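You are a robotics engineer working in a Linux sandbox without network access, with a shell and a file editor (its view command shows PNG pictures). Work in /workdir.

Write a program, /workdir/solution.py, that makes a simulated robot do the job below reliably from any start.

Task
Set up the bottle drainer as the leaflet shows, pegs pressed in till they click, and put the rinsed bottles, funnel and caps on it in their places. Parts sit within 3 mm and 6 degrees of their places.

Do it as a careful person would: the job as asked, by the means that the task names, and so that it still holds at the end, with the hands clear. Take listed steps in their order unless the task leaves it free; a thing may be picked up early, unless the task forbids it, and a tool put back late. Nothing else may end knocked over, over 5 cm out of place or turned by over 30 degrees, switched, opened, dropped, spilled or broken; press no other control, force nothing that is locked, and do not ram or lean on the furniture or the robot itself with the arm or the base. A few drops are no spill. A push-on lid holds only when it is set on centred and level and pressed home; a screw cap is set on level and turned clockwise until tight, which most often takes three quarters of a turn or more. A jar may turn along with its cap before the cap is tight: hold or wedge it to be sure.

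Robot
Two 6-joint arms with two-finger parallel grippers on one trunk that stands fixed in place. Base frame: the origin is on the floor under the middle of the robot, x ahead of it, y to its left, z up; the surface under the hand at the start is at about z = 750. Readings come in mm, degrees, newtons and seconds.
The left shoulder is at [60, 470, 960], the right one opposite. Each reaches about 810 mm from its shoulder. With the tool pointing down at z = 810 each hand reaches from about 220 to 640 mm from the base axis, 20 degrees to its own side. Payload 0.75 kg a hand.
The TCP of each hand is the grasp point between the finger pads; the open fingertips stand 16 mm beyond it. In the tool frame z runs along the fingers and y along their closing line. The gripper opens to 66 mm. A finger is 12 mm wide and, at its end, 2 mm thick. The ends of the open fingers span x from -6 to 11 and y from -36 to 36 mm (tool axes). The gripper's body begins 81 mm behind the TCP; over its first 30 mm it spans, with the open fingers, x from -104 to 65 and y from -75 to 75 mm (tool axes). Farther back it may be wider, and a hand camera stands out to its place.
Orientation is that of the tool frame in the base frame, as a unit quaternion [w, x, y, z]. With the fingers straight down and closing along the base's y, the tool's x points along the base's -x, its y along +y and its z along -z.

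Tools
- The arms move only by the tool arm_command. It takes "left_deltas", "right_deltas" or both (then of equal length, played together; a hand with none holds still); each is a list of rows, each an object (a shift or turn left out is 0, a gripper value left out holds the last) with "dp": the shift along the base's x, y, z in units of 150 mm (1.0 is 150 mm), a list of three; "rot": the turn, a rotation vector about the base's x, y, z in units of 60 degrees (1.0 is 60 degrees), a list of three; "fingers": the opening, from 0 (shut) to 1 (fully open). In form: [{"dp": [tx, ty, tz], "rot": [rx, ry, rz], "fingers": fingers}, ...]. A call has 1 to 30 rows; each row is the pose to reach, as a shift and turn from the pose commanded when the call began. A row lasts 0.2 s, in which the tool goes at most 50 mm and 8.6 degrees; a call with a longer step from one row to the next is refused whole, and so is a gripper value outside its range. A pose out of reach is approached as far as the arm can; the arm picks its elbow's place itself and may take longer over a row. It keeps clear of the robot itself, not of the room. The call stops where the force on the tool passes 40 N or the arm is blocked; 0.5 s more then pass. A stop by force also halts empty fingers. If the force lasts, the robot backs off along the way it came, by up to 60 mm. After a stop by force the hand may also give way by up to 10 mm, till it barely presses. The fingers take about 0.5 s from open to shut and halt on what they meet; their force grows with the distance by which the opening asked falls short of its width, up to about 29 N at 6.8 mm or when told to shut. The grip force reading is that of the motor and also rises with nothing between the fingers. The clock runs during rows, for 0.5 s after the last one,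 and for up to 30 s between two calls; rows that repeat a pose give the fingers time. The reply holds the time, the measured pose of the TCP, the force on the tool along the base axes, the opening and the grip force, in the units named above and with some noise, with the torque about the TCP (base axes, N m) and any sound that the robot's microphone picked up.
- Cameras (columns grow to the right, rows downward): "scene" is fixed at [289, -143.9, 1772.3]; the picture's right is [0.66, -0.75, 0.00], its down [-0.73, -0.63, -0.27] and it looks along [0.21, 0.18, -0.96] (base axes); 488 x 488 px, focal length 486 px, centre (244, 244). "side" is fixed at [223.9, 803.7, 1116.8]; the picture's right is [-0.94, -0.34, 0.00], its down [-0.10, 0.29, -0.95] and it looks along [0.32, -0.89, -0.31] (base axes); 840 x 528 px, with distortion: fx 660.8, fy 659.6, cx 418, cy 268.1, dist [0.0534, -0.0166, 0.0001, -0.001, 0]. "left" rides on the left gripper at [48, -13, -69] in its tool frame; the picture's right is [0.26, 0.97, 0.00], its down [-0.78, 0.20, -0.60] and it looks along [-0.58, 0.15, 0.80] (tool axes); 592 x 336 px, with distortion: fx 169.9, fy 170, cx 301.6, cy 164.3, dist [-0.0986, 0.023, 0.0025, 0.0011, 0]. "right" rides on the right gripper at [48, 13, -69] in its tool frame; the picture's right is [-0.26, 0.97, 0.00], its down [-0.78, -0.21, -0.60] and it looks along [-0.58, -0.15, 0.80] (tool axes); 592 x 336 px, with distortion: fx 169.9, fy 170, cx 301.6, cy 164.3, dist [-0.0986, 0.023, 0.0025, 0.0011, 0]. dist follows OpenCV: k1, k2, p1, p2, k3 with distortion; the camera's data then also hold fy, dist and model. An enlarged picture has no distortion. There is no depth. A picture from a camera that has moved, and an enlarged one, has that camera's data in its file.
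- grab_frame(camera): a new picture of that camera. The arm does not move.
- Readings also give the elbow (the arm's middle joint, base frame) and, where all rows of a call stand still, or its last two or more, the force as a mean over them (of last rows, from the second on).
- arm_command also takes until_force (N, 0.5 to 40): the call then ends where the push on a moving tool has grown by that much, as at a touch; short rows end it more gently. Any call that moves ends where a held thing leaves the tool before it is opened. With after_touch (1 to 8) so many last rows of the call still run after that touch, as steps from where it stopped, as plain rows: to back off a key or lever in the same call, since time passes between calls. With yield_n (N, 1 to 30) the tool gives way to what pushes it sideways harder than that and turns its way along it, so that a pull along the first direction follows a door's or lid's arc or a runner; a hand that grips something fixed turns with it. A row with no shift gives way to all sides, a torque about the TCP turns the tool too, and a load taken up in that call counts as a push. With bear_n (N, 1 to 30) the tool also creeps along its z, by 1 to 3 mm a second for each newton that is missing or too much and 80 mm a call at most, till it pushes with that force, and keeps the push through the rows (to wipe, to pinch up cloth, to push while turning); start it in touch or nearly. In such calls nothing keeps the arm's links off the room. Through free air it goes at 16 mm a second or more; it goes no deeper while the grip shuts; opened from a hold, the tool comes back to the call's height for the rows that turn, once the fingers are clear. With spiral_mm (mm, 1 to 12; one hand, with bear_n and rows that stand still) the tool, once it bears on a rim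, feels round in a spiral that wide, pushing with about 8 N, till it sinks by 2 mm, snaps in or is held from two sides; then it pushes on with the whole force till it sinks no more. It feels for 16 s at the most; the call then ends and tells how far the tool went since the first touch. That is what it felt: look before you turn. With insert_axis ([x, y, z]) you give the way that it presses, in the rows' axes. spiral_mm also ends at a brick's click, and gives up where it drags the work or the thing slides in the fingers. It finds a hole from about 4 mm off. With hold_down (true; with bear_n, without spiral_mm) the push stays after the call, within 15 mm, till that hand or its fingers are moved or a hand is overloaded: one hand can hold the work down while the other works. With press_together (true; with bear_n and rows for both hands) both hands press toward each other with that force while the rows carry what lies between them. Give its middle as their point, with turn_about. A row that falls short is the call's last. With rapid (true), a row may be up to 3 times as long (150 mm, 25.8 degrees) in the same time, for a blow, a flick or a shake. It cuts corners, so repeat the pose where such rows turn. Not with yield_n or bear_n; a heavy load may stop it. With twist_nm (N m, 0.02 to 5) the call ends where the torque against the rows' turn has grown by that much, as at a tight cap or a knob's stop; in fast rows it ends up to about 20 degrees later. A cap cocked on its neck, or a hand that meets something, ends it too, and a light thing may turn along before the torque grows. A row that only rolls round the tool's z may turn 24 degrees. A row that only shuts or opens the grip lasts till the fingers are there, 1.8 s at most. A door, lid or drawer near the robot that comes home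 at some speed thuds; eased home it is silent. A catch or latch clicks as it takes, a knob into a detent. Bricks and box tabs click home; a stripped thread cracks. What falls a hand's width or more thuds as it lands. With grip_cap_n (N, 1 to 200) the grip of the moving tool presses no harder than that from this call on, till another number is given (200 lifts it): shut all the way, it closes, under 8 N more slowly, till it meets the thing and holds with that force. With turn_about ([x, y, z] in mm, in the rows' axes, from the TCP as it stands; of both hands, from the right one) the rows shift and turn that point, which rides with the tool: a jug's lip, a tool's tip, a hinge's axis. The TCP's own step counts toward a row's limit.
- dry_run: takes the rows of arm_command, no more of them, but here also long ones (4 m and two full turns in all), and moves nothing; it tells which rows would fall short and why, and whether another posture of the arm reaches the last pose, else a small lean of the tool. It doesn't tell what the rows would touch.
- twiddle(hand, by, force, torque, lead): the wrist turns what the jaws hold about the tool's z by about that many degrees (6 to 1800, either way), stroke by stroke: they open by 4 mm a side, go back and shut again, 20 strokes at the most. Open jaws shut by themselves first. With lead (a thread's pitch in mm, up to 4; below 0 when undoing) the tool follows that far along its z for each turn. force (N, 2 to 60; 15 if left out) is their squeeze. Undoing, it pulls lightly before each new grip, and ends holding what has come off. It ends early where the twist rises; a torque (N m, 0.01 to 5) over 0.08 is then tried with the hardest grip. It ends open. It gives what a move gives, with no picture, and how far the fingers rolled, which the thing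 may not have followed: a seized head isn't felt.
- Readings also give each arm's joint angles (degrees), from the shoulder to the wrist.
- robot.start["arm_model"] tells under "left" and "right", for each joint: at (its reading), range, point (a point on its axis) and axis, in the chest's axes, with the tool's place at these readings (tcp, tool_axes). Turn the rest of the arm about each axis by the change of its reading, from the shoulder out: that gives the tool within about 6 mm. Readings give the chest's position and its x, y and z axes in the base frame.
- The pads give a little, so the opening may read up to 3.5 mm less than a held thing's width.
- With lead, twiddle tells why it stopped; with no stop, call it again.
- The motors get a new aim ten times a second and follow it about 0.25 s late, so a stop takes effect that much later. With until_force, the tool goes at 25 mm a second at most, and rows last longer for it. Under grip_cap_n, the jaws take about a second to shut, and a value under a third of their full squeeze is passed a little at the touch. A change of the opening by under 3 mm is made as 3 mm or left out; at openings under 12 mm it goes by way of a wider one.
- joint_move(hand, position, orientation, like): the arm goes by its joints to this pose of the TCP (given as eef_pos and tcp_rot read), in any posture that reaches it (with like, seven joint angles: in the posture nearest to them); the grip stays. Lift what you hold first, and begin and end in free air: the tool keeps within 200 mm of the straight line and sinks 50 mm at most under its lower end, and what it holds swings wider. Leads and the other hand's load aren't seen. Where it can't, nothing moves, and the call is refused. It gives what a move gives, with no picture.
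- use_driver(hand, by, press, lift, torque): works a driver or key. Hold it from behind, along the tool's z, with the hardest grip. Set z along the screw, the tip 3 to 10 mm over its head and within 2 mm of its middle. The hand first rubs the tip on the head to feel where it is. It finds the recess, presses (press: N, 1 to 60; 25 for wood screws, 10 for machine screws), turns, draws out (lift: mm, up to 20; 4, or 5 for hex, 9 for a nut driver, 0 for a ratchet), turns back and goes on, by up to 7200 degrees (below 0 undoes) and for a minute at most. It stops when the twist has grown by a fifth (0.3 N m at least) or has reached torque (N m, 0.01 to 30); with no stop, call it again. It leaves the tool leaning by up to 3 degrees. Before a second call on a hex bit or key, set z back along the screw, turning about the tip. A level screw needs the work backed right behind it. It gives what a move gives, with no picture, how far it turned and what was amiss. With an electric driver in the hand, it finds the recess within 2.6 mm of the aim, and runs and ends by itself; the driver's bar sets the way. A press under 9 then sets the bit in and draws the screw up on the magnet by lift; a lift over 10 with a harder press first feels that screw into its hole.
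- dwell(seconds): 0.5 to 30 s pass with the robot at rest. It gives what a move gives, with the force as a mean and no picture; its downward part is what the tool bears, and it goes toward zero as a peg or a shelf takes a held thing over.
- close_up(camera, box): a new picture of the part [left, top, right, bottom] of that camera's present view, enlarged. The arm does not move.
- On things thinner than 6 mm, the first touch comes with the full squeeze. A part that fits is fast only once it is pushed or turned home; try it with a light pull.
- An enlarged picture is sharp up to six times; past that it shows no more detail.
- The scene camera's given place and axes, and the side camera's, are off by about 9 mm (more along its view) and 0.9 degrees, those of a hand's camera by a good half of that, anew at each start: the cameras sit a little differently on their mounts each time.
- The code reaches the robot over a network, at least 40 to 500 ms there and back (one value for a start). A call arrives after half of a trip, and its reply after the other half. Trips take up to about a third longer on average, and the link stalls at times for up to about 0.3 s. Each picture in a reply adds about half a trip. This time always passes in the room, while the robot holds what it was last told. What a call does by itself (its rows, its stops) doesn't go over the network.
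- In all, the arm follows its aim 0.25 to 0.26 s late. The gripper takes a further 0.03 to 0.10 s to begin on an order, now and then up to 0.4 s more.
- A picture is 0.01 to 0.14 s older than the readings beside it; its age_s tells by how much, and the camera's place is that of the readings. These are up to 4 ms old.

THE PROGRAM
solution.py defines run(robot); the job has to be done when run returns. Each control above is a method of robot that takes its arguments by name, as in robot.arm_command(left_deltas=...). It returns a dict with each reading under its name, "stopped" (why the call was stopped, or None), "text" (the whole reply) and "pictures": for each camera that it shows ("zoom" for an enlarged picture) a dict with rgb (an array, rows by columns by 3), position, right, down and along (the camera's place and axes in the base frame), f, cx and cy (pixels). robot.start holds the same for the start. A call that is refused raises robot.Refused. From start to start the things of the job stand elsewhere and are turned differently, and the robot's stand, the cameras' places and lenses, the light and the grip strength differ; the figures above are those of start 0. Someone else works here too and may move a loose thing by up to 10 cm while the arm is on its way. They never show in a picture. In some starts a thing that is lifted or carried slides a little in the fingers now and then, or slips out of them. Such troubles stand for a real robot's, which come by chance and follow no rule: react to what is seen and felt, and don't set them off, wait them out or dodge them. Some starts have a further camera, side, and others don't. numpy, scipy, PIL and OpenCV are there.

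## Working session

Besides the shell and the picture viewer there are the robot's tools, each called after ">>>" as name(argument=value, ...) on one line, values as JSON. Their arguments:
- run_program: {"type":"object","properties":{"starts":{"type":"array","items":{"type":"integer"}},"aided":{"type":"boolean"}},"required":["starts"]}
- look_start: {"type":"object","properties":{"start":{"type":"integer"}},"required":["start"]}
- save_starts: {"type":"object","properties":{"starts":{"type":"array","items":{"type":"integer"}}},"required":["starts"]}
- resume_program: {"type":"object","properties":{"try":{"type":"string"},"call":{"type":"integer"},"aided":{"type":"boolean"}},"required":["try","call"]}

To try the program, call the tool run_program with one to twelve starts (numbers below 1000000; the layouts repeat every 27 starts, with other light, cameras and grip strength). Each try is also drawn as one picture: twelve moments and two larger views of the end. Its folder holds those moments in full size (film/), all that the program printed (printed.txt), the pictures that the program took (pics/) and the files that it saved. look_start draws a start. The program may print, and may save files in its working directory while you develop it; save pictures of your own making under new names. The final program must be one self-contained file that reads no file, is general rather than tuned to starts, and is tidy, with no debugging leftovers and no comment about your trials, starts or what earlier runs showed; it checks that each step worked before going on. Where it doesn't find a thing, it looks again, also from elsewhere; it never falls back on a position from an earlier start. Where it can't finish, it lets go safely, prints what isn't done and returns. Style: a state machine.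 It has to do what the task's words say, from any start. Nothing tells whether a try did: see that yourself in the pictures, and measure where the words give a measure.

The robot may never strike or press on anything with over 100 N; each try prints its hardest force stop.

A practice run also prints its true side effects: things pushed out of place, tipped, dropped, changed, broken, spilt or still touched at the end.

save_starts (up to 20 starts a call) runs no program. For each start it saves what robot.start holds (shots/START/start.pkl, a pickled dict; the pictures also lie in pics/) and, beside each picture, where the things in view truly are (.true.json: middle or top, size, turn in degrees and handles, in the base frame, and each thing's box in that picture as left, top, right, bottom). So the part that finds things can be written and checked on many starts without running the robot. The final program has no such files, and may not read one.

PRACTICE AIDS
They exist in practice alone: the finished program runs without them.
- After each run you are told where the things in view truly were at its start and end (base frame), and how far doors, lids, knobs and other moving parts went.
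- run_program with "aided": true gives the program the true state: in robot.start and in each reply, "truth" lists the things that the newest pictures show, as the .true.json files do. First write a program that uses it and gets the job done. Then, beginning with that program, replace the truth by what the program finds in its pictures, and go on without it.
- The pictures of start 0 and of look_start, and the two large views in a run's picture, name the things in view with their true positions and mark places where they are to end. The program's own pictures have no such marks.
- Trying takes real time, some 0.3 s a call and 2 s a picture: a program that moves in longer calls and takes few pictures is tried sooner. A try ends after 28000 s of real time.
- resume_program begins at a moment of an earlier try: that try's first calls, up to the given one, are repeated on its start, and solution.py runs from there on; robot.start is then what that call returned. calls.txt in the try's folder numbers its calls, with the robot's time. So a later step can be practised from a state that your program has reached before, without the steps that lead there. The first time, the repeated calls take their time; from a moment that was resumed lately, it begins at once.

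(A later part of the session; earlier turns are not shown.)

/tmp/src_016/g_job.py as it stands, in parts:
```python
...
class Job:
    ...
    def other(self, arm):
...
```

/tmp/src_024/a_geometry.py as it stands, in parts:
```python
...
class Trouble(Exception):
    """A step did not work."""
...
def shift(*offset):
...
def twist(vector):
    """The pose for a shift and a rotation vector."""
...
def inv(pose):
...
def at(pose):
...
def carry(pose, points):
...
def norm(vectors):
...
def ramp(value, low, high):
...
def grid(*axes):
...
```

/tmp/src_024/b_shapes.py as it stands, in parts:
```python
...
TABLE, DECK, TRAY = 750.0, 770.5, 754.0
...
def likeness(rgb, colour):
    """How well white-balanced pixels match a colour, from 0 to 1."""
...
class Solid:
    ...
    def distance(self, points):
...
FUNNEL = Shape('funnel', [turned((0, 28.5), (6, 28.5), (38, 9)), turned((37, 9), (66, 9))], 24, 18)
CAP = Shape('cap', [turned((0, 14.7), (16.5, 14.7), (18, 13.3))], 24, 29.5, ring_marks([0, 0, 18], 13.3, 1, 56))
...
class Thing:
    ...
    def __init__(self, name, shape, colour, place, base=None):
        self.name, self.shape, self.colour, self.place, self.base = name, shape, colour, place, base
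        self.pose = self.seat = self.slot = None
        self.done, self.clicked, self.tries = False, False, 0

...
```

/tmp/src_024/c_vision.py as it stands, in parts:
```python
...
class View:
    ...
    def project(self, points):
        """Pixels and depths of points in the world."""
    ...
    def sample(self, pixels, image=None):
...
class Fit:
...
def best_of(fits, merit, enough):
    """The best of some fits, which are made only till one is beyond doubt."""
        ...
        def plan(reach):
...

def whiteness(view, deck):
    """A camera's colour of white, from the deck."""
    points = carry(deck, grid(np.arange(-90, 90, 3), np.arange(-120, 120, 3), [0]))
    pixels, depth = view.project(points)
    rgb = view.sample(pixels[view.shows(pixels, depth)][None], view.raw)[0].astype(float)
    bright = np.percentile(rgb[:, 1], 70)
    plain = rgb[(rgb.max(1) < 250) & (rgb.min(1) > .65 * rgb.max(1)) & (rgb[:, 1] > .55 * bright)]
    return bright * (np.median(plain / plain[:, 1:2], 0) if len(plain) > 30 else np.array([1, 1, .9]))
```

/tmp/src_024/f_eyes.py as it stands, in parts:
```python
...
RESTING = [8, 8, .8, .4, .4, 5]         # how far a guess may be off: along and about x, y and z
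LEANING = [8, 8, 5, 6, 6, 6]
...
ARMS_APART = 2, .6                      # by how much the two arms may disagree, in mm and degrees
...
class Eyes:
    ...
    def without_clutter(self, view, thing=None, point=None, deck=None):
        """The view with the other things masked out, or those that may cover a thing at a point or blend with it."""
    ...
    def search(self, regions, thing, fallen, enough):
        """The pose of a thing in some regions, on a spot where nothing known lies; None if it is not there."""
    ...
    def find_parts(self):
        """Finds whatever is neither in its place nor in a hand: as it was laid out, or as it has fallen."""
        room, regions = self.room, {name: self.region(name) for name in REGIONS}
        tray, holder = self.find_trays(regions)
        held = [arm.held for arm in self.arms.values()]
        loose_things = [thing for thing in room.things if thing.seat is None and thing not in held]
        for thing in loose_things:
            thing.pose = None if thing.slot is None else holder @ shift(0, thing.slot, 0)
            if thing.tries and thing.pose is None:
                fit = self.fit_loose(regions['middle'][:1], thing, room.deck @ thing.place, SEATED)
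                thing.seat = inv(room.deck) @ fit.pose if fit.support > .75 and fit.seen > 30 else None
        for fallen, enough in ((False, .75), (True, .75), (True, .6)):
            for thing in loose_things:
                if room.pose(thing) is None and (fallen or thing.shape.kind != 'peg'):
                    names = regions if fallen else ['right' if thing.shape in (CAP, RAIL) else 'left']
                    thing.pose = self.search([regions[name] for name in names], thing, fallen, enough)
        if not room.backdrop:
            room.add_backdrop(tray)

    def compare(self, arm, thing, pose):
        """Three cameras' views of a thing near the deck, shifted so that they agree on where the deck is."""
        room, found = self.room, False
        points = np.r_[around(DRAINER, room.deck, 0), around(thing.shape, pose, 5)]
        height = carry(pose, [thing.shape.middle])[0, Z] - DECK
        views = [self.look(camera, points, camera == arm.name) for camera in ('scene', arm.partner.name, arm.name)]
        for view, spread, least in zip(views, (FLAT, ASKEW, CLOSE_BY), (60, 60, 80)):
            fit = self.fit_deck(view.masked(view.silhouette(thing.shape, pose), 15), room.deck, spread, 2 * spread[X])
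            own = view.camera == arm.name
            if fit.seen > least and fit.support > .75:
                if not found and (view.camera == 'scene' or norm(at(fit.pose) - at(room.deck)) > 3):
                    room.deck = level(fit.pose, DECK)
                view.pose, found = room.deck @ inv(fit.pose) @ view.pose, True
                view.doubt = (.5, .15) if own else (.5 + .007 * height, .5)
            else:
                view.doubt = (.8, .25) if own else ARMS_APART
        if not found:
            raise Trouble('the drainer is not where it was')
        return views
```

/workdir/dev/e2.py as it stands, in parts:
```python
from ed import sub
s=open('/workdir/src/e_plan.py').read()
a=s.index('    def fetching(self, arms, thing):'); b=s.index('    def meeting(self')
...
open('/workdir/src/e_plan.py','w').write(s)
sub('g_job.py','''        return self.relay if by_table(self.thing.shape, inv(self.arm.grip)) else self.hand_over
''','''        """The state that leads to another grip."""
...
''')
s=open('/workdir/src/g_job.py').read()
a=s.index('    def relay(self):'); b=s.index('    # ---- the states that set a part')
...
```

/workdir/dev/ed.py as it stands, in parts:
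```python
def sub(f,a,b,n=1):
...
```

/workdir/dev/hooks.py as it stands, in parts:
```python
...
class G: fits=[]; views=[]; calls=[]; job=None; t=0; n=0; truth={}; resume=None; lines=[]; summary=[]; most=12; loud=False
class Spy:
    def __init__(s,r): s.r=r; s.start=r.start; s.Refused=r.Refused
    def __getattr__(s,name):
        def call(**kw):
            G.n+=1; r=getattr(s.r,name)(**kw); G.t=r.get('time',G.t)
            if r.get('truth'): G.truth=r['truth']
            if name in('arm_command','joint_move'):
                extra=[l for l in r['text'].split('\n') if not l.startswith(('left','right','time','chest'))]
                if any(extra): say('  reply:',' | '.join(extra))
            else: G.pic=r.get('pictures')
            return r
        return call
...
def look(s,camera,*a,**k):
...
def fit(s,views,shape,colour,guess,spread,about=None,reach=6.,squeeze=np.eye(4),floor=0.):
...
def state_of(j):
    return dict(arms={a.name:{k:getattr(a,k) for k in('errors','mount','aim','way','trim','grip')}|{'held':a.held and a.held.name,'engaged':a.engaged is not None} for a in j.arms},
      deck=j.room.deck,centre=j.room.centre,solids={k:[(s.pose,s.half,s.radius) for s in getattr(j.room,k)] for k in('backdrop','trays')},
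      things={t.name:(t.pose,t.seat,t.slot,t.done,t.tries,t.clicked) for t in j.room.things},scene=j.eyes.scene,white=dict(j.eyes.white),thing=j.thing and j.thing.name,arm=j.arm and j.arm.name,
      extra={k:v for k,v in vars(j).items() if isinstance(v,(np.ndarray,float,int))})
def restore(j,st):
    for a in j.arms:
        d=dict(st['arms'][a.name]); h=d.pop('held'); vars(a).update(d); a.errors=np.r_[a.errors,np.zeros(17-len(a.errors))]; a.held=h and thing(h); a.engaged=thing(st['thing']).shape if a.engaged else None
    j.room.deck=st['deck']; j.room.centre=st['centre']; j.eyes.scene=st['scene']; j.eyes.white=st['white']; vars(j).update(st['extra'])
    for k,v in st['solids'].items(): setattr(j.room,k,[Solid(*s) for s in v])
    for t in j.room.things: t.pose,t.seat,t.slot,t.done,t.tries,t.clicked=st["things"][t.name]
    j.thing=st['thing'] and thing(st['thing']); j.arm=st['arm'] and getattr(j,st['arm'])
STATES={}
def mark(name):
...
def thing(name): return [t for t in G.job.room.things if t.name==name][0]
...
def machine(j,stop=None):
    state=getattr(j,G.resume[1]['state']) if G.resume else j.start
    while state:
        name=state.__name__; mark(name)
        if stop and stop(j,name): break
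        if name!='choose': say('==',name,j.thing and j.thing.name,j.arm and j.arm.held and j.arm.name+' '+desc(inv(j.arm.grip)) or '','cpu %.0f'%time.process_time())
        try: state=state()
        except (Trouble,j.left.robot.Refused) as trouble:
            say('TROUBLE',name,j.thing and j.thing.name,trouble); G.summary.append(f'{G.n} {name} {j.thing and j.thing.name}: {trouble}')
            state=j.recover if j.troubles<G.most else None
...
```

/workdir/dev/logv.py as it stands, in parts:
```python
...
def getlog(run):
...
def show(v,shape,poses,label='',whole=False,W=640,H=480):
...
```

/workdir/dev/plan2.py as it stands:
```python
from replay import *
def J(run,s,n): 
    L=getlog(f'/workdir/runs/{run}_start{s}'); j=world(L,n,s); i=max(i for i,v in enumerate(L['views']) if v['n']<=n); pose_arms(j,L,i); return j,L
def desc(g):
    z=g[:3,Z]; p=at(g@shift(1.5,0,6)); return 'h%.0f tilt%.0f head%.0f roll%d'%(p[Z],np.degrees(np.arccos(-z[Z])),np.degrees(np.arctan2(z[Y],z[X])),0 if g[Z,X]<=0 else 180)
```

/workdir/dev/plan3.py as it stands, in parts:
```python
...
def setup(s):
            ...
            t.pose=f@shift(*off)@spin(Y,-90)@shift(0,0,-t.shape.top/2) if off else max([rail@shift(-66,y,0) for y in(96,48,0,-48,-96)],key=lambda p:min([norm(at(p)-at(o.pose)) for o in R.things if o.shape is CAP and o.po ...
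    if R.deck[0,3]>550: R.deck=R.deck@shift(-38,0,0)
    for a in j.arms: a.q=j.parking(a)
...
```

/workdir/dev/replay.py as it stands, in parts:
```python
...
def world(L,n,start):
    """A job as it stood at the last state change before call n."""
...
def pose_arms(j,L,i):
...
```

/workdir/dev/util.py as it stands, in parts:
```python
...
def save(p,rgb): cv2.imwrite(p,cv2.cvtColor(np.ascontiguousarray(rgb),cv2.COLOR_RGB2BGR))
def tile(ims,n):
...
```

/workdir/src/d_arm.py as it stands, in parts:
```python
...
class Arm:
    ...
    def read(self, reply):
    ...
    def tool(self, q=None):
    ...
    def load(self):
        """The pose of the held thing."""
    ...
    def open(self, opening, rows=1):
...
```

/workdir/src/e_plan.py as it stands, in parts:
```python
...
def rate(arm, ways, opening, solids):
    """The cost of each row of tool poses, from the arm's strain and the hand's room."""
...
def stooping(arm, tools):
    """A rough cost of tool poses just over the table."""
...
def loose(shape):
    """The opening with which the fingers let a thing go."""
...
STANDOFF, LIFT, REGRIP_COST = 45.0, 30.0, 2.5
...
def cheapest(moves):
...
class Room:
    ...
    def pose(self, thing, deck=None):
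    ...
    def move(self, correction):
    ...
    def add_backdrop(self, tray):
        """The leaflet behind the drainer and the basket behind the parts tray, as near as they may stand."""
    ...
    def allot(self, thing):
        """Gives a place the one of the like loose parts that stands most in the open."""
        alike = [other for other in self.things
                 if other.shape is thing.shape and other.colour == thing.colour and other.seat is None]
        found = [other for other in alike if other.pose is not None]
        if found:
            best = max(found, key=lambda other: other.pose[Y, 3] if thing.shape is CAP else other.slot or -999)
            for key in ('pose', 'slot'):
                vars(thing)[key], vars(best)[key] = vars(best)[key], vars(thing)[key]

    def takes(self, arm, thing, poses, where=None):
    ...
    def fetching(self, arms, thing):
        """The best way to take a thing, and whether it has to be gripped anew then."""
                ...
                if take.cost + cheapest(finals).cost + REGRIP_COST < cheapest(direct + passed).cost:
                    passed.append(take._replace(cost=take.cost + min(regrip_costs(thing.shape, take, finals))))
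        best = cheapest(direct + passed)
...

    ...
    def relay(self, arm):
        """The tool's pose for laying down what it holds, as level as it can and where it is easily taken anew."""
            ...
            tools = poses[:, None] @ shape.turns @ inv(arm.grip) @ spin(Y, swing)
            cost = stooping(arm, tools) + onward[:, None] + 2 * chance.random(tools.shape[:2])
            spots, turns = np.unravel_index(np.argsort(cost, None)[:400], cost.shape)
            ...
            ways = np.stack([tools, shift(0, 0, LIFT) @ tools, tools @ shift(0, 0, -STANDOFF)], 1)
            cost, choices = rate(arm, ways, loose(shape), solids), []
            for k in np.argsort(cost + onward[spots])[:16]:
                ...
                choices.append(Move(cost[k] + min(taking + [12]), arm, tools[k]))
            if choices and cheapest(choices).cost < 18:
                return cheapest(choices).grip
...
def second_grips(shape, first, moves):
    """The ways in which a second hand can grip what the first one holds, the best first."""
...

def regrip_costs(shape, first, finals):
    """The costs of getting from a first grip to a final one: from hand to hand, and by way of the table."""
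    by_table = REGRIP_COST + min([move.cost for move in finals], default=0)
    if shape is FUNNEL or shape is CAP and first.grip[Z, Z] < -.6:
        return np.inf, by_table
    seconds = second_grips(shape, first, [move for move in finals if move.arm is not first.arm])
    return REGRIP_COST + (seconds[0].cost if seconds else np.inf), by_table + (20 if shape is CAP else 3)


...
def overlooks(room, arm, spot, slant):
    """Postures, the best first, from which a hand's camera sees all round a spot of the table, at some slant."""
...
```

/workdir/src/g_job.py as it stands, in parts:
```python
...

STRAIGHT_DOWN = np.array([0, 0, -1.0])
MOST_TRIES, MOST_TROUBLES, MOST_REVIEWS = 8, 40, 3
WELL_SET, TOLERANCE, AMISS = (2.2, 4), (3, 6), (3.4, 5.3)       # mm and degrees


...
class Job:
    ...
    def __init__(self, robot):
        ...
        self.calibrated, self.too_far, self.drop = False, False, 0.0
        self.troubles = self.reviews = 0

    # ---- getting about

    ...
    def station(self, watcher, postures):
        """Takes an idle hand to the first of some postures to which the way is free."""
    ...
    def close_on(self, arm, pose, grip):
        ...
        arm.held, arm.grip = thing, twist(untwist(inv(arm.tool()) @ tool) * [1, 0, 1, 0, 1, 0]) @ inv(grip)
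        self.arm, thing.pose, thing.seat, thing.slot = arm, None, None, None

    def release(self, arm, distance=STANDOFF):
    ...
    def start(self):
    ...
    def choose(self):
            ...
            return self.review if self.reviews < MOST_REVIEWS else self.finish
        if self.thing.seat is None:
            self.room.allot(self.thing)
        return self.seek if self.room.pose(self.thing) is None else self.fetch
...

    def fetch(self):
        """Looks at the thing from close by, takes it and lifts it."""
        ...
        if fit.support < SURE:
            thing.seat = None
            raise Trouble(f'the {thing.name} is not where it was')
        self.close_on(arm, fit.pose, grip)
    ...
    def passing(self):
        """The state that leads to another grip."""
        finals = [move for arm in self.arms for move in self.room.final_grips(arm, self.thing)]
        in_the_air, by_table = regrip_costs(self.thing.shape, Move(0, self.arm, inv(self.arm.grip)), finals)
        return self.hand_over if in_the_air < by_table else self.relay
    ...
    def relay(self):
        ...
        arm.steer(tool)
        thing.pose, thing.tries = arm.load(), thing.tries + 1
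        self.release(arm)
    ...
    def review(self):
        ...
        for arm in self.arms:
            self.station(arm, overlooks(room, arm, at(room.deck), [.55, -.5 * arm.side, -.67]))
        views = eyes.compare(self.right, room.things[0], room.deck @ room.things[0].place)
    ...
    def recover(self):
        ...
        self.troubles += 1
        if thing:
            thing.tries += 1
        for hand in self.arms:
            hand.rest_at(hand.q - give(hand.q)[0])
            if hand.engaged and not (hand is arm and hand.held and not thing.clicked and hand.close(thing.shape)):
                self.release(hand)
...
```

```bash
cd /workdir/dev; export OMP_NUM_THREADS=1 OPENBLAS_NUM_THREADS=1; cat > plan4.py <<'E'
from plan3 import *
def one(s):
    j=setup(s); R=j.room; out=[]; t0=time.time(); notes=''
    for t in R.things:
        R.allot(t)
        try:
            m,p=R.fetching(j.arms,t); o='%.0f%s'%(m.cost,m.arm.name[0])
            if p:
                j.arm,j.thing=m.arm,t; m.arm.held,m.arm.grip=t,inv(m.grip); t.pose=None
                if j.passing()==j.relay:
                    t1=time.time(); tool=R.relay(m.arm); t1=time.time()-t1; t.pose=tool@m.arm.grip; m.arm.held=None
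                    m2,p2=R.fetching(j.arms,t); o+='T'
                    notes+=' | %s %s up%.2f %.1f%s%s %.0fs'%(t.name[:6],(carry(t.pose,[t.shape.middle])[0]-at(R.deck)).round(),t.pose[Z,Z],m2.cost,m2.arm.name[0],'+'*int(p2),t1)
                else: o+='+'
                m.arm.held=None
            out.append(o)
        except Trouble as e: out.append('XX'); notes+=str(e)
        t.seat,t.pose,t.slot=t.place,None,None
    return '%2d (%3.0f,%4.0f) '%(s,*at(R.deck)[:2])+' '.join('%-3s'%o for o in out)+notes
if __name__=='__main__':
    with mp.Pool(2) as p: print('\n'.join(p.map(one,[int(a) for a in sys.argv[1:]] or range(27),1)))
E
time python plan4.py
```

```text
 0 (519,   7) 3r+ 1r  0r  1r  1r  0r  0r  4l  5l+ 2l  3l  3l  4l+ 3rT 2r  1r  1r  0r  | cap 1 [ -28. -239.   -7.] up1.00 2.7r+ 4s
 1 (413,   5) 0r  0r  0r  1r  0r  0r  0r  1l  4l+ 2l  4l  5l  4l+ 1r  1r  1r  1r  0r 
 2 (395,  50) 1l  0r  0r  0r  0r  0r  0r  1l  4l  5l  4l+ 7lT 4l+ 1l  1r  1r  1r  0r  | orange [ 60. 316.  -0.] up0.00 1.1l 4s
 3 (447, -89) 0r  0r  0r  1r  0r  0r  0r  3lT 4l+ 2l  4l+ 3l  4l+ 0r  1r  1r  1r  0r  | funnel [-150.  100.   13.] up1.00 0.7r 4s
 4 (470, -36) 0r  0r  0r  1r  0r  0r  0r  4l  4l+ 2l  4l  3l  4l+ 1r  1r  1r  1r  0r 
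 5 (399,  46) 1l  0r  0r  0r  0r  0r  0r  1l  4l  3l  4l+ 6l  4l+ 3r  1r  1r  1r  0r 
 6 (508,-140) 0r  0r  0r  1r  0r  0r  0r  3lT 6l+ 3l+ 4l+ 4l+ 4l+ 1r  1r  1r  1r  0r  | funnel [-150.  100.   13.] up1.00 0.7r 2s
 7 (417,  41) 1l  0r  0r  0r  0r  0r  0r  1l  4l+ 3l  4l+ 7l  4l+ 1l  1r  1r  1r  0r 
 8 (398,   7) 0r  0r  0r  1r  0r  0r  0r  1l  5l+ 3l  4l  5l+ 4l+ 1r  1r  1r  1r  0r 
 9 (424, -36) 0r  0r  0r  1r  0r  0r  0r  3l  4l+ 2l  4l  4l+ 4l+ 4r  1r  1r  1r  1r 
10 (457,-155) 0r  0r  0r  1r  0r  0r  0r  1r  4l+ 3l+ 4l+ 4l+ 4l+ 2r  1r  1r  1r  1r 
11 (497, -40) 1r  0r  0r  1r  0r  0r  0r  4lT 5l+ 2l  4l+ 3l  4l+ 1r  1r  1r  1r  0r  | funnel [-150.    4.   13.] up1.00 1.9r 3s
12 (425, -47) 0r  0r  0r  1r  0r  0r  0r  3lT 4l+ 2l  3l  4l  4l+ 1r  1r  1r  1r  1r  | funnel [-150.  100.   13.] up1.00 0.7r 4s
13 (427,  -9) 0r  0r  0r  1r  0r  0r  0r  2l  4l+ 3l  4l  5l+ 4l+ 1r  1r  1r  1r  0r 
14 (461, -96) 0r  0r  0r  1r  0r  0r  0r  3lT 4l+ 3l+ 4l+ 4l+ 4l+ 0r  1r  1r  1r  0r  | funnel [-150.   76.   13.] up1.00 0.7r 4s
15 (553,-104) 1r  0r  0r  0r  0r  0r  0r  4lT 6l+ 5l+ 4l+ 4l+ 4l+ 1r  1r  1r  1r  0r  | funnel [ -7. 195.  17.] up1.00 4.4l+ 1s
16 (513,  52) 3r+ 2r  0r  6rT 3r+ 0r  0r  2l  4l+ 2l  2l  4l  4l+ 3rT 2r  2r  1r  0r  | cap ra [-150.  -44.   -6.] up1.00 0.0l 3s | cap 1 [-150.  -92.  -11.] up1.00 0.2l 5s
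17 (501, -48) 1r  0r  0r  1r  0r  0r  0r  4lT 4l+ 2l  4l+ 3l  4l+ 1r  1r  1r  1r  0r  | funnel [-150.   52.   13.] up1.00 2.0r 4s
18 (395,-150) 0r  0r  0r  1r  0r  0r  0r  1r  4l+ 3l+ 4l+ 4l+ 4l+ 0r  1r  1r  1r  1r 
19 (561, -37) 3r+ 1r  0r  1r  1r  0r  0r  7lT 5l+ 3l  4l+ 3l  4l+ 2r  1r  1r  1r  0r  | funnel [ 14. 221.  17.] up1.00 6.7l+ 2s
20 (519,-100) 0r  0r  0r  1r  0r  0r  0r  3lT 4l+ 3l+ 4l+ 4l+ 4l+ 0r  1r  1r  1r  0r  | funnel [-150.  100.   13.] up1.00 0.9r 2s
21 (468,   5) 1r  0r  0r  1r  0r  0r  0r  3l  4l+ 3l  3l  3l  4l+ 1l  1r  1r  1r  0r 
22 (519, -49) 1r  0r  0r  1r  0r  0r  0r  5lT 5l+ 2l  4l+ 3l  4l+ 1r  1r  1r  1r  0r  | funnel [ 14. 221.  17.] up1.00 4.7l+ 3s
23 (401,-101) 0r  0r  0r  1r  0r  0r  0r  2r  4l+ 2l  4l+ 4l  4l+ 0r  1r  1r  1r  1r 
24 (439,-110) 0r  0r  0r  1r  0r  0r  0r  3lT 4l+ 3l  4l+ 3l  4l+ 0r  2r  1r  1r  1r  | funnel [-150.  124.   13.] up1.00 0.7r 4s
25 (454, -85) 0r  0r  0r  1r  0r  0r  0r  3lT 4l+ 2l  4l+ 3l  4l+ 0r  1r  1r  1r  0r  | funnel [-150.   76.   13.] up1.00 0.7r 4s
26 (486,-107) 0r  0r  0r  1r  0r  0r  0r  3lT 4l+ 4l+ 4l+ 4l+ 4l+ 3r  1r  1r  1r  0r  | funnel [-150.   76.   13.] up1.00 0.7r 4s
real	3m22.464s
user	6m18.888s
sys	0m1.591s
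```

```bash
cd /workdir/dev; export OMP_NUM_THREADS=1 OPENBLAS_NUM_THREADS=1; cat > e3.py <<'E'
from ed import sub
sub('e_plan.py','''def regrip_costs(shape, first, finals):
    """The costs of getting from a first grip to a final one: from hand to hand, and by way of the table."""
    by_table = REGRIP_COST + min([move.cost for move in finals], default=0)
    if shape is FUNNEL or shape is CAP and first.grip[Z, Z] < -.6:
        return np.inf, by_table
    seconds = second_grips(shape, first, [move for move in finals if move.arm is not first.arm])
    return REGRIP_COST + (seconds[0].cost if seconds else np.inf), by_table + (20 if shape is CAP else 3)
''','''def regrip_costs(thing, first, finals):
    """The costs of getting from a first grip to a final one: from hand to hand, and by way of the table."""
    shape, by_table = thing.shape, REGRIP_COST + min([move.cost for move in finals], default=0) + 6 * thing.relayed
    if shape is FUNNEL or shape is CAP and first.grip[Z, Z] < -.6:
        return np.inf, by_table + 3 * (shape is CAP)
    seconds = second_grips(shape, first, [move for move in finals if move.arm is not first.arm])
    return REGRIP_COST + (seconds[0].cost if seconds else np.inf), by_table + (20 if shape is CAP else 3)
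''')
sub('e_plan.py','regrip_costs(thing.shape, take, finals)','regrip_costs(thing, take, finals)')
sub('g_job.py','regrip_costs(self.thing.shape, Move','regrip_costs(self.thing, Move')
sub('e_plan.py',"for key in ('pose', 'slot'):","for key in ('pose', 'slot', 'relayed'):")
sub('g_job.py','thing.pose, thing.tries = arm.load(), thing.tries + 1','thing.pose, thing.relayed, thing.tries = arm.load(), True, thing.tries + 1')
sub('b_shapes.py','self.done, self.clicked, self.tries = False, False, 0','self.done, self.clicked, self.relayed, self.tries = False, False, False, 0')
sub('e_plan.py','''            cost = stooping(arm, tools) + onward[:, None] + 2 * chance.random(tools.shape[:2])''','''            cost = stooping(arm, tools) / 2 + onward[:, None] + chance.random(tools.shape[:2])''')
sub('e_plan.py','cost, choices = rate(arm, ways, loose(shape), solids), []','cost, choices = rate(arm, ways, loose(shape), solids) / 2, []')
sub('e_plan.py','cheapest(choices).cost < 18','cheapest(choices).cost < 15')
sub('/workdir/dev/plan3.py','if R.deck[0,3]>550: R.deck=R.deck@shift(-38,0,0)','if R.deck[0,3]+max(0,R.deck[1,3])>550: R.deck=R.deck@shift(-36,0,0); R.centre=at(R.deck)[:2]')
sub('/workdir/dev/plan4.py','m.arm.held=None\n                    m2','m.arm.held=None; t.relayed=True\n                    m2')
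E
python e3.py; python build.py hooks.py all.py; time python plan4.py 0 2 3 11 15 16 17 19 22 26
```

```text
2072 lines
 0 (521,   7) 3r+ 1r  0r  1r  1r  0r  0r  4l  5l+ 2l  3l  3l  4l+ 3r  2r  1r  1r  0r 
 2 (395,  50) 1l  0r  0r  0r  0r  0r  0r  1l  4l  5l  4l+ 7lT 4l+ 1l  1r  1r  1r  0r  | orange [ 60. 316.  -0.] up0.00 1.1l 4s
 3 (447, -89) 0r  0r  0r  1r  0r  0r  0r  3lT 4l+ 2l  4l+ 3l  4l+ 0r  1r  1r  1r  0r  | funnel [-150.  100.   13.] up1.00 0.7r 4s
11 (497, -40) 1r  0r  0r  1r  0r  0r  0r  4lT 5l+ 2l  4l+ 3l  4l+ 1r  1r  1r  1r  0r  | funnel [-150.    4.   13.] up1.00 1.9r 4s
15 (555,-104) 1r  0r  0r  0r  0r  0r  0r  4lT 6l+ 5l+ 4l+ 4l+ 4l+ 1r  1r  1r  1r  0r  | funnel [-150.   76.   13.] up1.00 1.9r 2s
16 (477,  53) 3r+ 1r  0r  2r  2r  0r  0r  1l  4l+ 2l  2l  4l  4l+ 4r  2r  1r  1r  0r 
17 (501, -48) 1r  0r  0r  1r  0r  0r  0r  4lT 4l+ 2l  4l+ 3l  4l+ 1r  1r  1r  1r  0r  | funnel [-150.   28.   13.] up1.00 2.0r 4s
19 (563, -37) 3r+ 1r  0r  1r  1r  0r  0r  7lT 5l+ 3l  4l+ 3l  4l+ 2r  1r  1r  1r  0r  | funnel [-150.    4.   13.] up1.00 4.3r 3s
22 (521, -49) 1r  0r  0r  1r  0r  0r  0r  5lT 5l+ 3l  4l+ 3l  4l+ 1r  1r  1r  1r  0r  | funnel [-150.   52.   13.] up1.00 2.3r 4s
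26 (486,-107) 0r  0r  0r  1r  0r  0r  0r  3lT 4l+ 4l+ 4l+ 4l+ 4l+ 3r  1r  1r  1r  0r  | funnel [-150.   76.   13.] up1.00 0.7r 4s
real	1m13.190s
user	2m16.060s
sys	0m1.124s
```

```bash
cd /workdir/dev; export OMP_NUM_THREADS=1 OPENBLAS_NUM_THREADS=1; cat > e4.py <<'E'
from ed import sub
sub('c_vision.py','''def whiteness(view, deck):''','''def hunt(views, shape, colour, space):
    """Search in any attitude: poses among some points in which all views have a thing filled with its colour."""
    chance = np.random.default_rng(0)
    images = [(likeness(view.rgb, colour) - .4) * np.isinf(view.clear) for view in views]
    probes = chance.uniform(shape.corners.min(0) - 8, shape.corners.max(0) + 8, (6000, 3))
    depth = np.min([solid.distance(probes) for solid in shape.solids], 0)
    probes = np.r_[probes[np.abs(depth + 3) < 2][:36], probes[np.abs(depth - 5.5) < 2.5][:36]] - shape.middle

    def alike(points):
        return sum(view.sample(view.project(points)[0], image) for view, image in zip(views, images))

    def merit(poses):
        return alike(carry(poses, probes)) @ np.repeat([1, -.7], 36)
    space = space[:len(space) // 64 * 64]
    seeds = space[np.argsort(-alike(space.reshape(-1, 64, 3)).ravel() + .2 * chance.random(len(space)))[:1500]]
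    poses = np.repeat(shift(seeds), 16, 0)
    poses[:, :3, :3] = Rotation.random(len(poses), 0).as_matrix()
    poses = poses @ shift(-probes[chance.integers(36, size=len(poses))])
    poses = poses[np.argsort(-merit(poses))[:60]]
    for scale in np.geomspace(7, .7, 10):
        steps = twist(chance.normal(size=(60, 6)) * scale * [1, 1, 1, 3, 3, 3] * chance.random((60, 1)) ** .5)
        tried = poses[:, None] @ steps
        poses = tried[np.arange(len(poses)), merit(tried.reshape(-1, 4, 4)).reshape(len(poses), -1).argmax(1)]
    poses = poses[np.argsort(-merit(poses))] @ shift(-shape.middle)
    ends = carry(poses, np.outer([0, shape.top], [0, 0, 1])).reshape(-1, 6)
    return poses[~np.tril(cdist(ends, ends) < 15, -1).any(1)]


def whiteness(view, deck):''')
E
python e4.py; python build.py hooks.py all.py; cat lib.py | head -30; cat > h103.py <<'E'
from replay import *
L=getlog('024_start103'); j=world(L,383,103); R=j.room; t=j.thing
views=[]
for i in (136,140,142):
    pose_arms(j,L,i); j.ids=[i]; v=j.eyes.look(L['views'][i]['camera'],None); v.doubt=ARMS_APART; views.append(v)
space=np.r_[at(R.deck)[:2],750]+grid(np.arange(-160,130,4),np.arange(-160,160,4),np.arange(4,140,4))
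t0=time.time(); P=hunt([j.eyes.without_clutter(v) for v in views],t.shape,t.colour,space); print(time.time()-t0,len(P))
ims=[]
for p in P[:4]:
    f=j.eyes.fit(views,t,p,LEANING,5); print(carry(p,[t.shape.middle]),p[:3,Z],carry(f.pose,[t.shape.middle]),f.pose[:3,Z],f.support,f.seen)
    if len(ims)<6: ims+=[show(v,t.shape,[(f.pose,(255,0,0)),(p,(0,0,255))],'',False,400,330) for v in views]
save('/workdir/v/log.png',tile(ims,3))
E
python h103.py
```

```text
2100 lines
import glob,pickle,time,sys,os,json
for f in sorted(glob.glob('/workdir/src/[a-z]_*.py')): exec(compile(open(f).read(),f,'exec'))
from util import load,truth,save,tile,scatter
np.set_printoptions(precision=2,suppress=True,linewidth=200)
def draw(view,items,scale=1,gamma=.7):
    im=(255*np.clip(view.rgb/1.1,0,1)**gamma).astype(np.uint8)
    h=view.clear<6e4; im[h]=(im[h]*.7+[60,0,60]).astype(np.uint8)
    im=cv2.resize(im,None,fx=scale,fy=scale,interpolation=cv2.INTER_CUBIC)
    for shape,pose,col in items:
        P,n=outline(view,shape,pose,True)
        if not len(P): continue
        for u in (view.project(carry(pose,P))[0]+.5)*scale-.5: im[int(round(u[1])),int(round(u[0]))]=col
    return im
0.6395599842071533 27
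[[514.21 -68.81 845.37]] [-0.5  -0.77 -0.39] [[516.32 -71.21 842.78]] [-0.48 -0.8  -0.36] 0.608377582809978 545
[[508.35 -64.59 842.37]] [-0.77 -0.6  -0.21] [[515.87 -71.47 840.49]] [-0.54 -0.81 -0.21] 0.6280654165364511 544
[[506.6  -63.62 852.86]] [-0.77 -0.6  -0.22] [[514.43 -71.95 845.25]] [-0.54 -0.81 -0.22] 0.607845180050673 544
[[539.04 -57.33 856.07]] [ 0.88 -0.11  0.46] [[540.29 -58.51 852.27]] [ 0.95 -0.07  0.29] 0.9616291391427038 535
```

View /workdir/v/log.png

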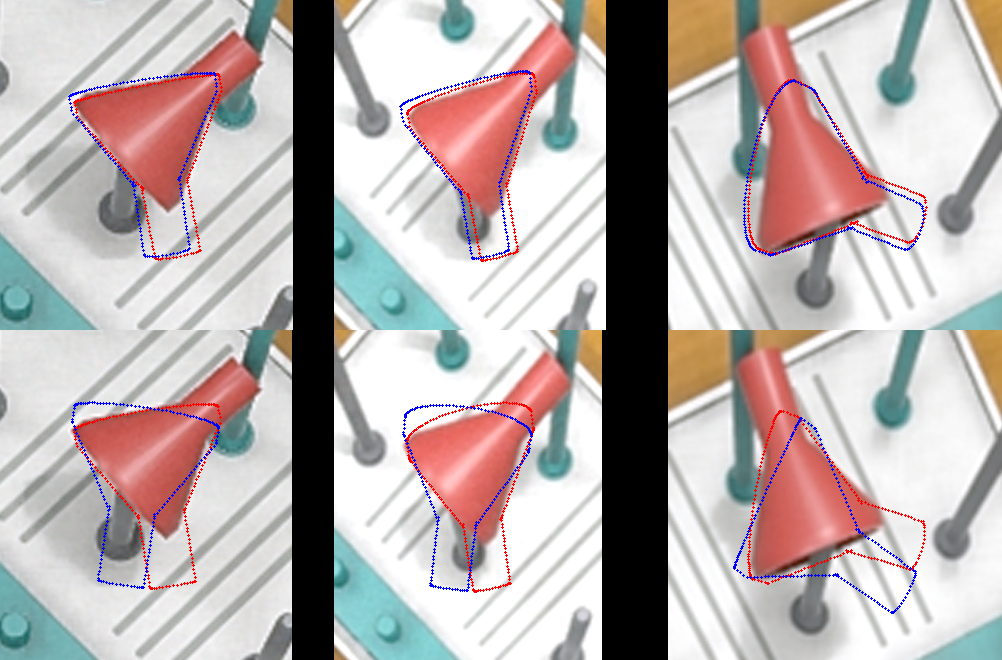

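```bash
cd /workdir/dev; export OMP_NUM_THREADS=1 OPENBLAS_NUM_THREADS=1; cat > e5.py <<'E'
from ed import sub
sub('c_vision.py','''    probes = chance.uniform(shape.corners.min(0) - 8, shape.corners.max(0) + 8, (6000, 3))''','''    probes = chance.uniform(shape.corners.min(0) - 8, shape.corners.max(0) + 8, (20000, 3))''')
sub('c_vision.py','''probes[np.abs(depth + 3) < 2][:36], probes[np.abs(depth - 5.5) < 2.5][:36]]''','''probes[np.abs(depth + 3) < 2][:80], probes[np.abs(depth - 5.5) < 2.5][:80]]''')
sub('c_vision.py','np.repeat([1, -.7], 36)','np.repeat([1, -.7], 80)')
sub('c_vision.py','chance.integers(36, size','chance.integers(80, size')
sub('f_eyes.py','''                    thing.pose = self.search([regions[name] for name in names], thing, fallen, enough)
        if not room.backdrop:
            room.add_backdrop(tray)
''','''                    thing.pose = self.search([regions[name] for name in names], thing, fallen, enough)
                    thing.fallen = fallen
        if not room.backdrop:
            room.add_backdrop(tray)

    def find_fallen(self, thing, spot, guess):
        """The pose of a thing near a spot, from three cameras, however it lies or leans; None if it is not there."""
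        space = np.r_[spot[:2], TABLE] + grid(*[np.arange(-150, 151, 4)] * 2, np.arange(4, 140, 4))
        views = [self.look(camera, space[::997]) for camera in ('scene', 'left', 'right')]
        for view in views:
            view.doubt = ARMS_APART

        def fits():
            if guess is not None:
                yield self.fit(views, thing, guess, RESTING, 5)
            leaning = hunt([self.without_clutter(view) for view in views], thing.shape, thing.colour, space)
            for view in views:
                lying = self.search([(view, spot[:2], (150, 150))], thing, True, .6)
                if lying is not None:
                    yield self.fit(views, thing, lying, RESTING, 5)
            for pose in leaning[:10]:
                yield self.fit(views, thing, pose, LEANING, 5)
        fit = best_of(fits(), lambda fit: fit.support * ramp(fit.seen, 0, 80), .88)
        return fit.pose if fit.support * ramp(fit.seen, 0, 80) > .72 else None
''')
s=open('/workdir/src/g_job.py').read()
a=s.index('        if self.thing.seat is None:\n            self.room.allot'); b=s.index('    def fetch(self):')
s=s[:a]+'''        if self.thing.seat is not None:
            return self.fetch
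        self.room.allot(self.thing)
        return self.seek if self.thing.fallen or self.thing.tries > 2 and self.thing.slot is None else self.fetch

    def seek(self):
        """Looks from three sides for a thing that has fallen, first where it is likeliest to be."""
        thing, room = self.thing, self.room
        guess, thing.pose = thing.pose, None
        spots = [] if guess is None else [carry(guess, [thing.shape.middle])[0, :2]]
        spots += sorted(room.centre + HAUNTS, key=lambda spot: norm(spot - self.lost_at))
        for spot in spots:
            for arm in self.arms:
                self.station(arm, overlooks(room, arm, spot, np.multiply(SLANT, [1, arm.side, 1])))
            thing.pose, guess = self.eyes.find_fallen(thing, spot, guess), None
            if thing.pose is not None:
                return self.fetch
        raise Trouble(f'the {thing.name} is not to be seen')

'''+s[b:]
s=s.replace('[.55, -.5 * arm.side, -.67]','np.multiply(SLANT, [1, arm.side, 1])')
s=s.replace('''STRAIGHT_DOWN = np.array([0, 0, -1.0])
''','''STRAIGHT_DOWN = np.array([0, 0, -1.0])
SLANT = .55, -.5, -.67                                          # of the left camera's sight for an overview
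HAUNTS = [(-20, 0), (-170, 0), (0, 290), (-150, 290), (0, -290), (-150, -290)]      # from the drainer's middle
''')
s=s.replace('''        self.troubles = self.reviews = 0
''','''        self.troubles = self.reviews = 0
        self.lost_at = np.zeros(2)
''')
s=s.replace('''            thing.seat = None
            raise Trouble(f'the {thing.name} is not where it was')''','''            thing.seat, thing.slot = None, None if thing.tries else thing.slot
            raise Trouble(f'the {thing.name} is not where it was')''')
s=s.replace('''        self.arm, thing.pose, thing.seat, thing.slot = arm, None, None, None
''','''        self.arm, thing.pose, thing.seat, thing.slot, thing.fallen = arm, None, None, None, False
''')
s=s.replace('''        if thing:
            thing.tries += 1
''','''        if thing:
            thing.tries += 1
        if arm:
            self.lost_at = at(arm.tool())[:2]
''')
open('/workdir/src/g_job.py','w').write(s)
sub('b_shapes.py','''        self.done, self.clicked, self.relayed, self.tries = False, False, False, 0
''','''        self.done = self.clicked = self.relayed = self.fallen = False
        self.tries = 0
''')
sub('e_plan.py','''        """Gives a place the one of the like loose parts that stands most in the open."""
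        alike = [other for other in self.things
                 if other.shape is thing.shape and other.colour == thing.colour and other.seat is None]
        found = [other for other in alike if other.pose is not None]
        if found:
            best = max(found, key=lambda other: other.pose[Y, 3] if thing.shape is CAP else other.slot or -999)
            for key in ('pose', 'slot', 'relayed'):
                vars(thing)[key], vars(best)[key] = vars(best)[key], vars(thing)[key]
''','''        """Gives a place one of the like loose parts: one that may lie in the way, else the one most in the open."""
        def rank(part):
            urgent = (part.fallen or part.slot is None and part.shape is not CAP) and thing.tries < 4
            return urgent, -np.inf if part.pose is None else part.pose[Y, 3]
        best = max((part for part in self.things
                    if part.shape is thing.shape and part.colour == thing.colour and part.seat is None), key=rank)
        for key in ('pose', 'slot', 'relayed', 'fallen'):
            vars(thing)[key], vars(best)[key] = vars(best)[key], vars(thing)[key]
''')
# hooks
sub('/workdir/dev/hooks.py','''            G.n+=1; r=getattr(s.r,name)(**kw); G.t=r.get('time',G.t)
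''','''            G.n+=1; cut=inject(name,kw); r=getattr(s.r,name)(**kw); G.t=r.get('time',G.t)
            if cut: r=dict(r,stopped='INJECTED drop')
''')
sub('/workdir/dev/hooks.py','class Spy:','''G.drop=0; G.plan=None; G.state=None
def inject(name,kw):
    j=G.job
    if not G.drop or name!='arm_command' or not j or not j.arm or not j.arm.held or G.state not in('align','hand_over','relay'): return False
    if G.plan is None:
        rng=np.random.default_rng(int(abs(j.left.robot.start['left_eef_pos'][0])*10)+G.seed)
        G.plan={t.name:int(rng.integers(0,24)) for t in j.room.things if rng.random()<G.drop*G.kinds.get(t.shape.kind,1)}
    rows=kw.get(j.arm.name+'_deltas'); t=j.arm.held.name
    if rows is None or t not in G.plan or 'fingers' in rows[0]: return False
    if G.plan[t]>=len(rows): G.plan[t]-=len(rows); return False
    k=G.plan.pop(t); del rows[k+2:]
    for r in rows[k:]: r['fingers']=min(1,(j.arm.held.shape.width+14)/66)
    G.summary.append(f'{G.n} DROP {t}'); return True
class Spy:''')
sub('/workdir/dev/hooks.py','name=state.__name__; mark(name)','name=G.state=state.__name__; mark(name)')
sub('/workdir/dev/hooks.py','things={t.name:(t.pose,t.seat,t.slot,t.done,t.tries,t.clicked) for t in j.room.things},','things={t.name:(t.pose,t.seat,t.slot,t.done,t.tries,t.clicked) for t in j.room.things},flags={t.name:(t.relayed,t.fallen) for t in j.room.things},')
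sub('/workdir/dev/hooks.py','''    j.thing=st['thing'] and thing(st['thing']); j.arm=''','''    for t in j.room.things: t.relayed,t.fallen=st.get('flags',{}).get(t.name,(False,False))
    j.thing=st['thing'] and thing(st['thing']); j.arm=''')
E
python e5.py; python build.py hooks.py all.py; python h103.py; cat all.py; python build.py hooks.py all.py @024_start103:372
```

```text
2145 lines
1.670823335647583 15
[[521.09 -69.36 839.23]] [-0.46 -0.86 -0.22] [[516.71 -71.41 839.79]] [-0.52 -0.82 -0.24] 0.6004972433565813 546
[[517.51 -42.85 847.04]] [-0.51  0.85 -0.1 ] [[517.04 -42.47 846.32]] [-0.48  0.88 -0.03] 0.5897630659533877 549
[[539.39 -58.04 856.95]] [ 0.89 -0.09  0.45] [[540.23 -58.52 852.55]] [ 0.96 -0.07  0.28] 0.960274021277623 534
[[544.57 -42.73 855.56]] [0.8  0.46 0.38] [[541.09 -57.38 852.06]] [ 0.93 -0.05  0.36] 0.7586117886324777 533
run=dev(machine)
2147 lines
```

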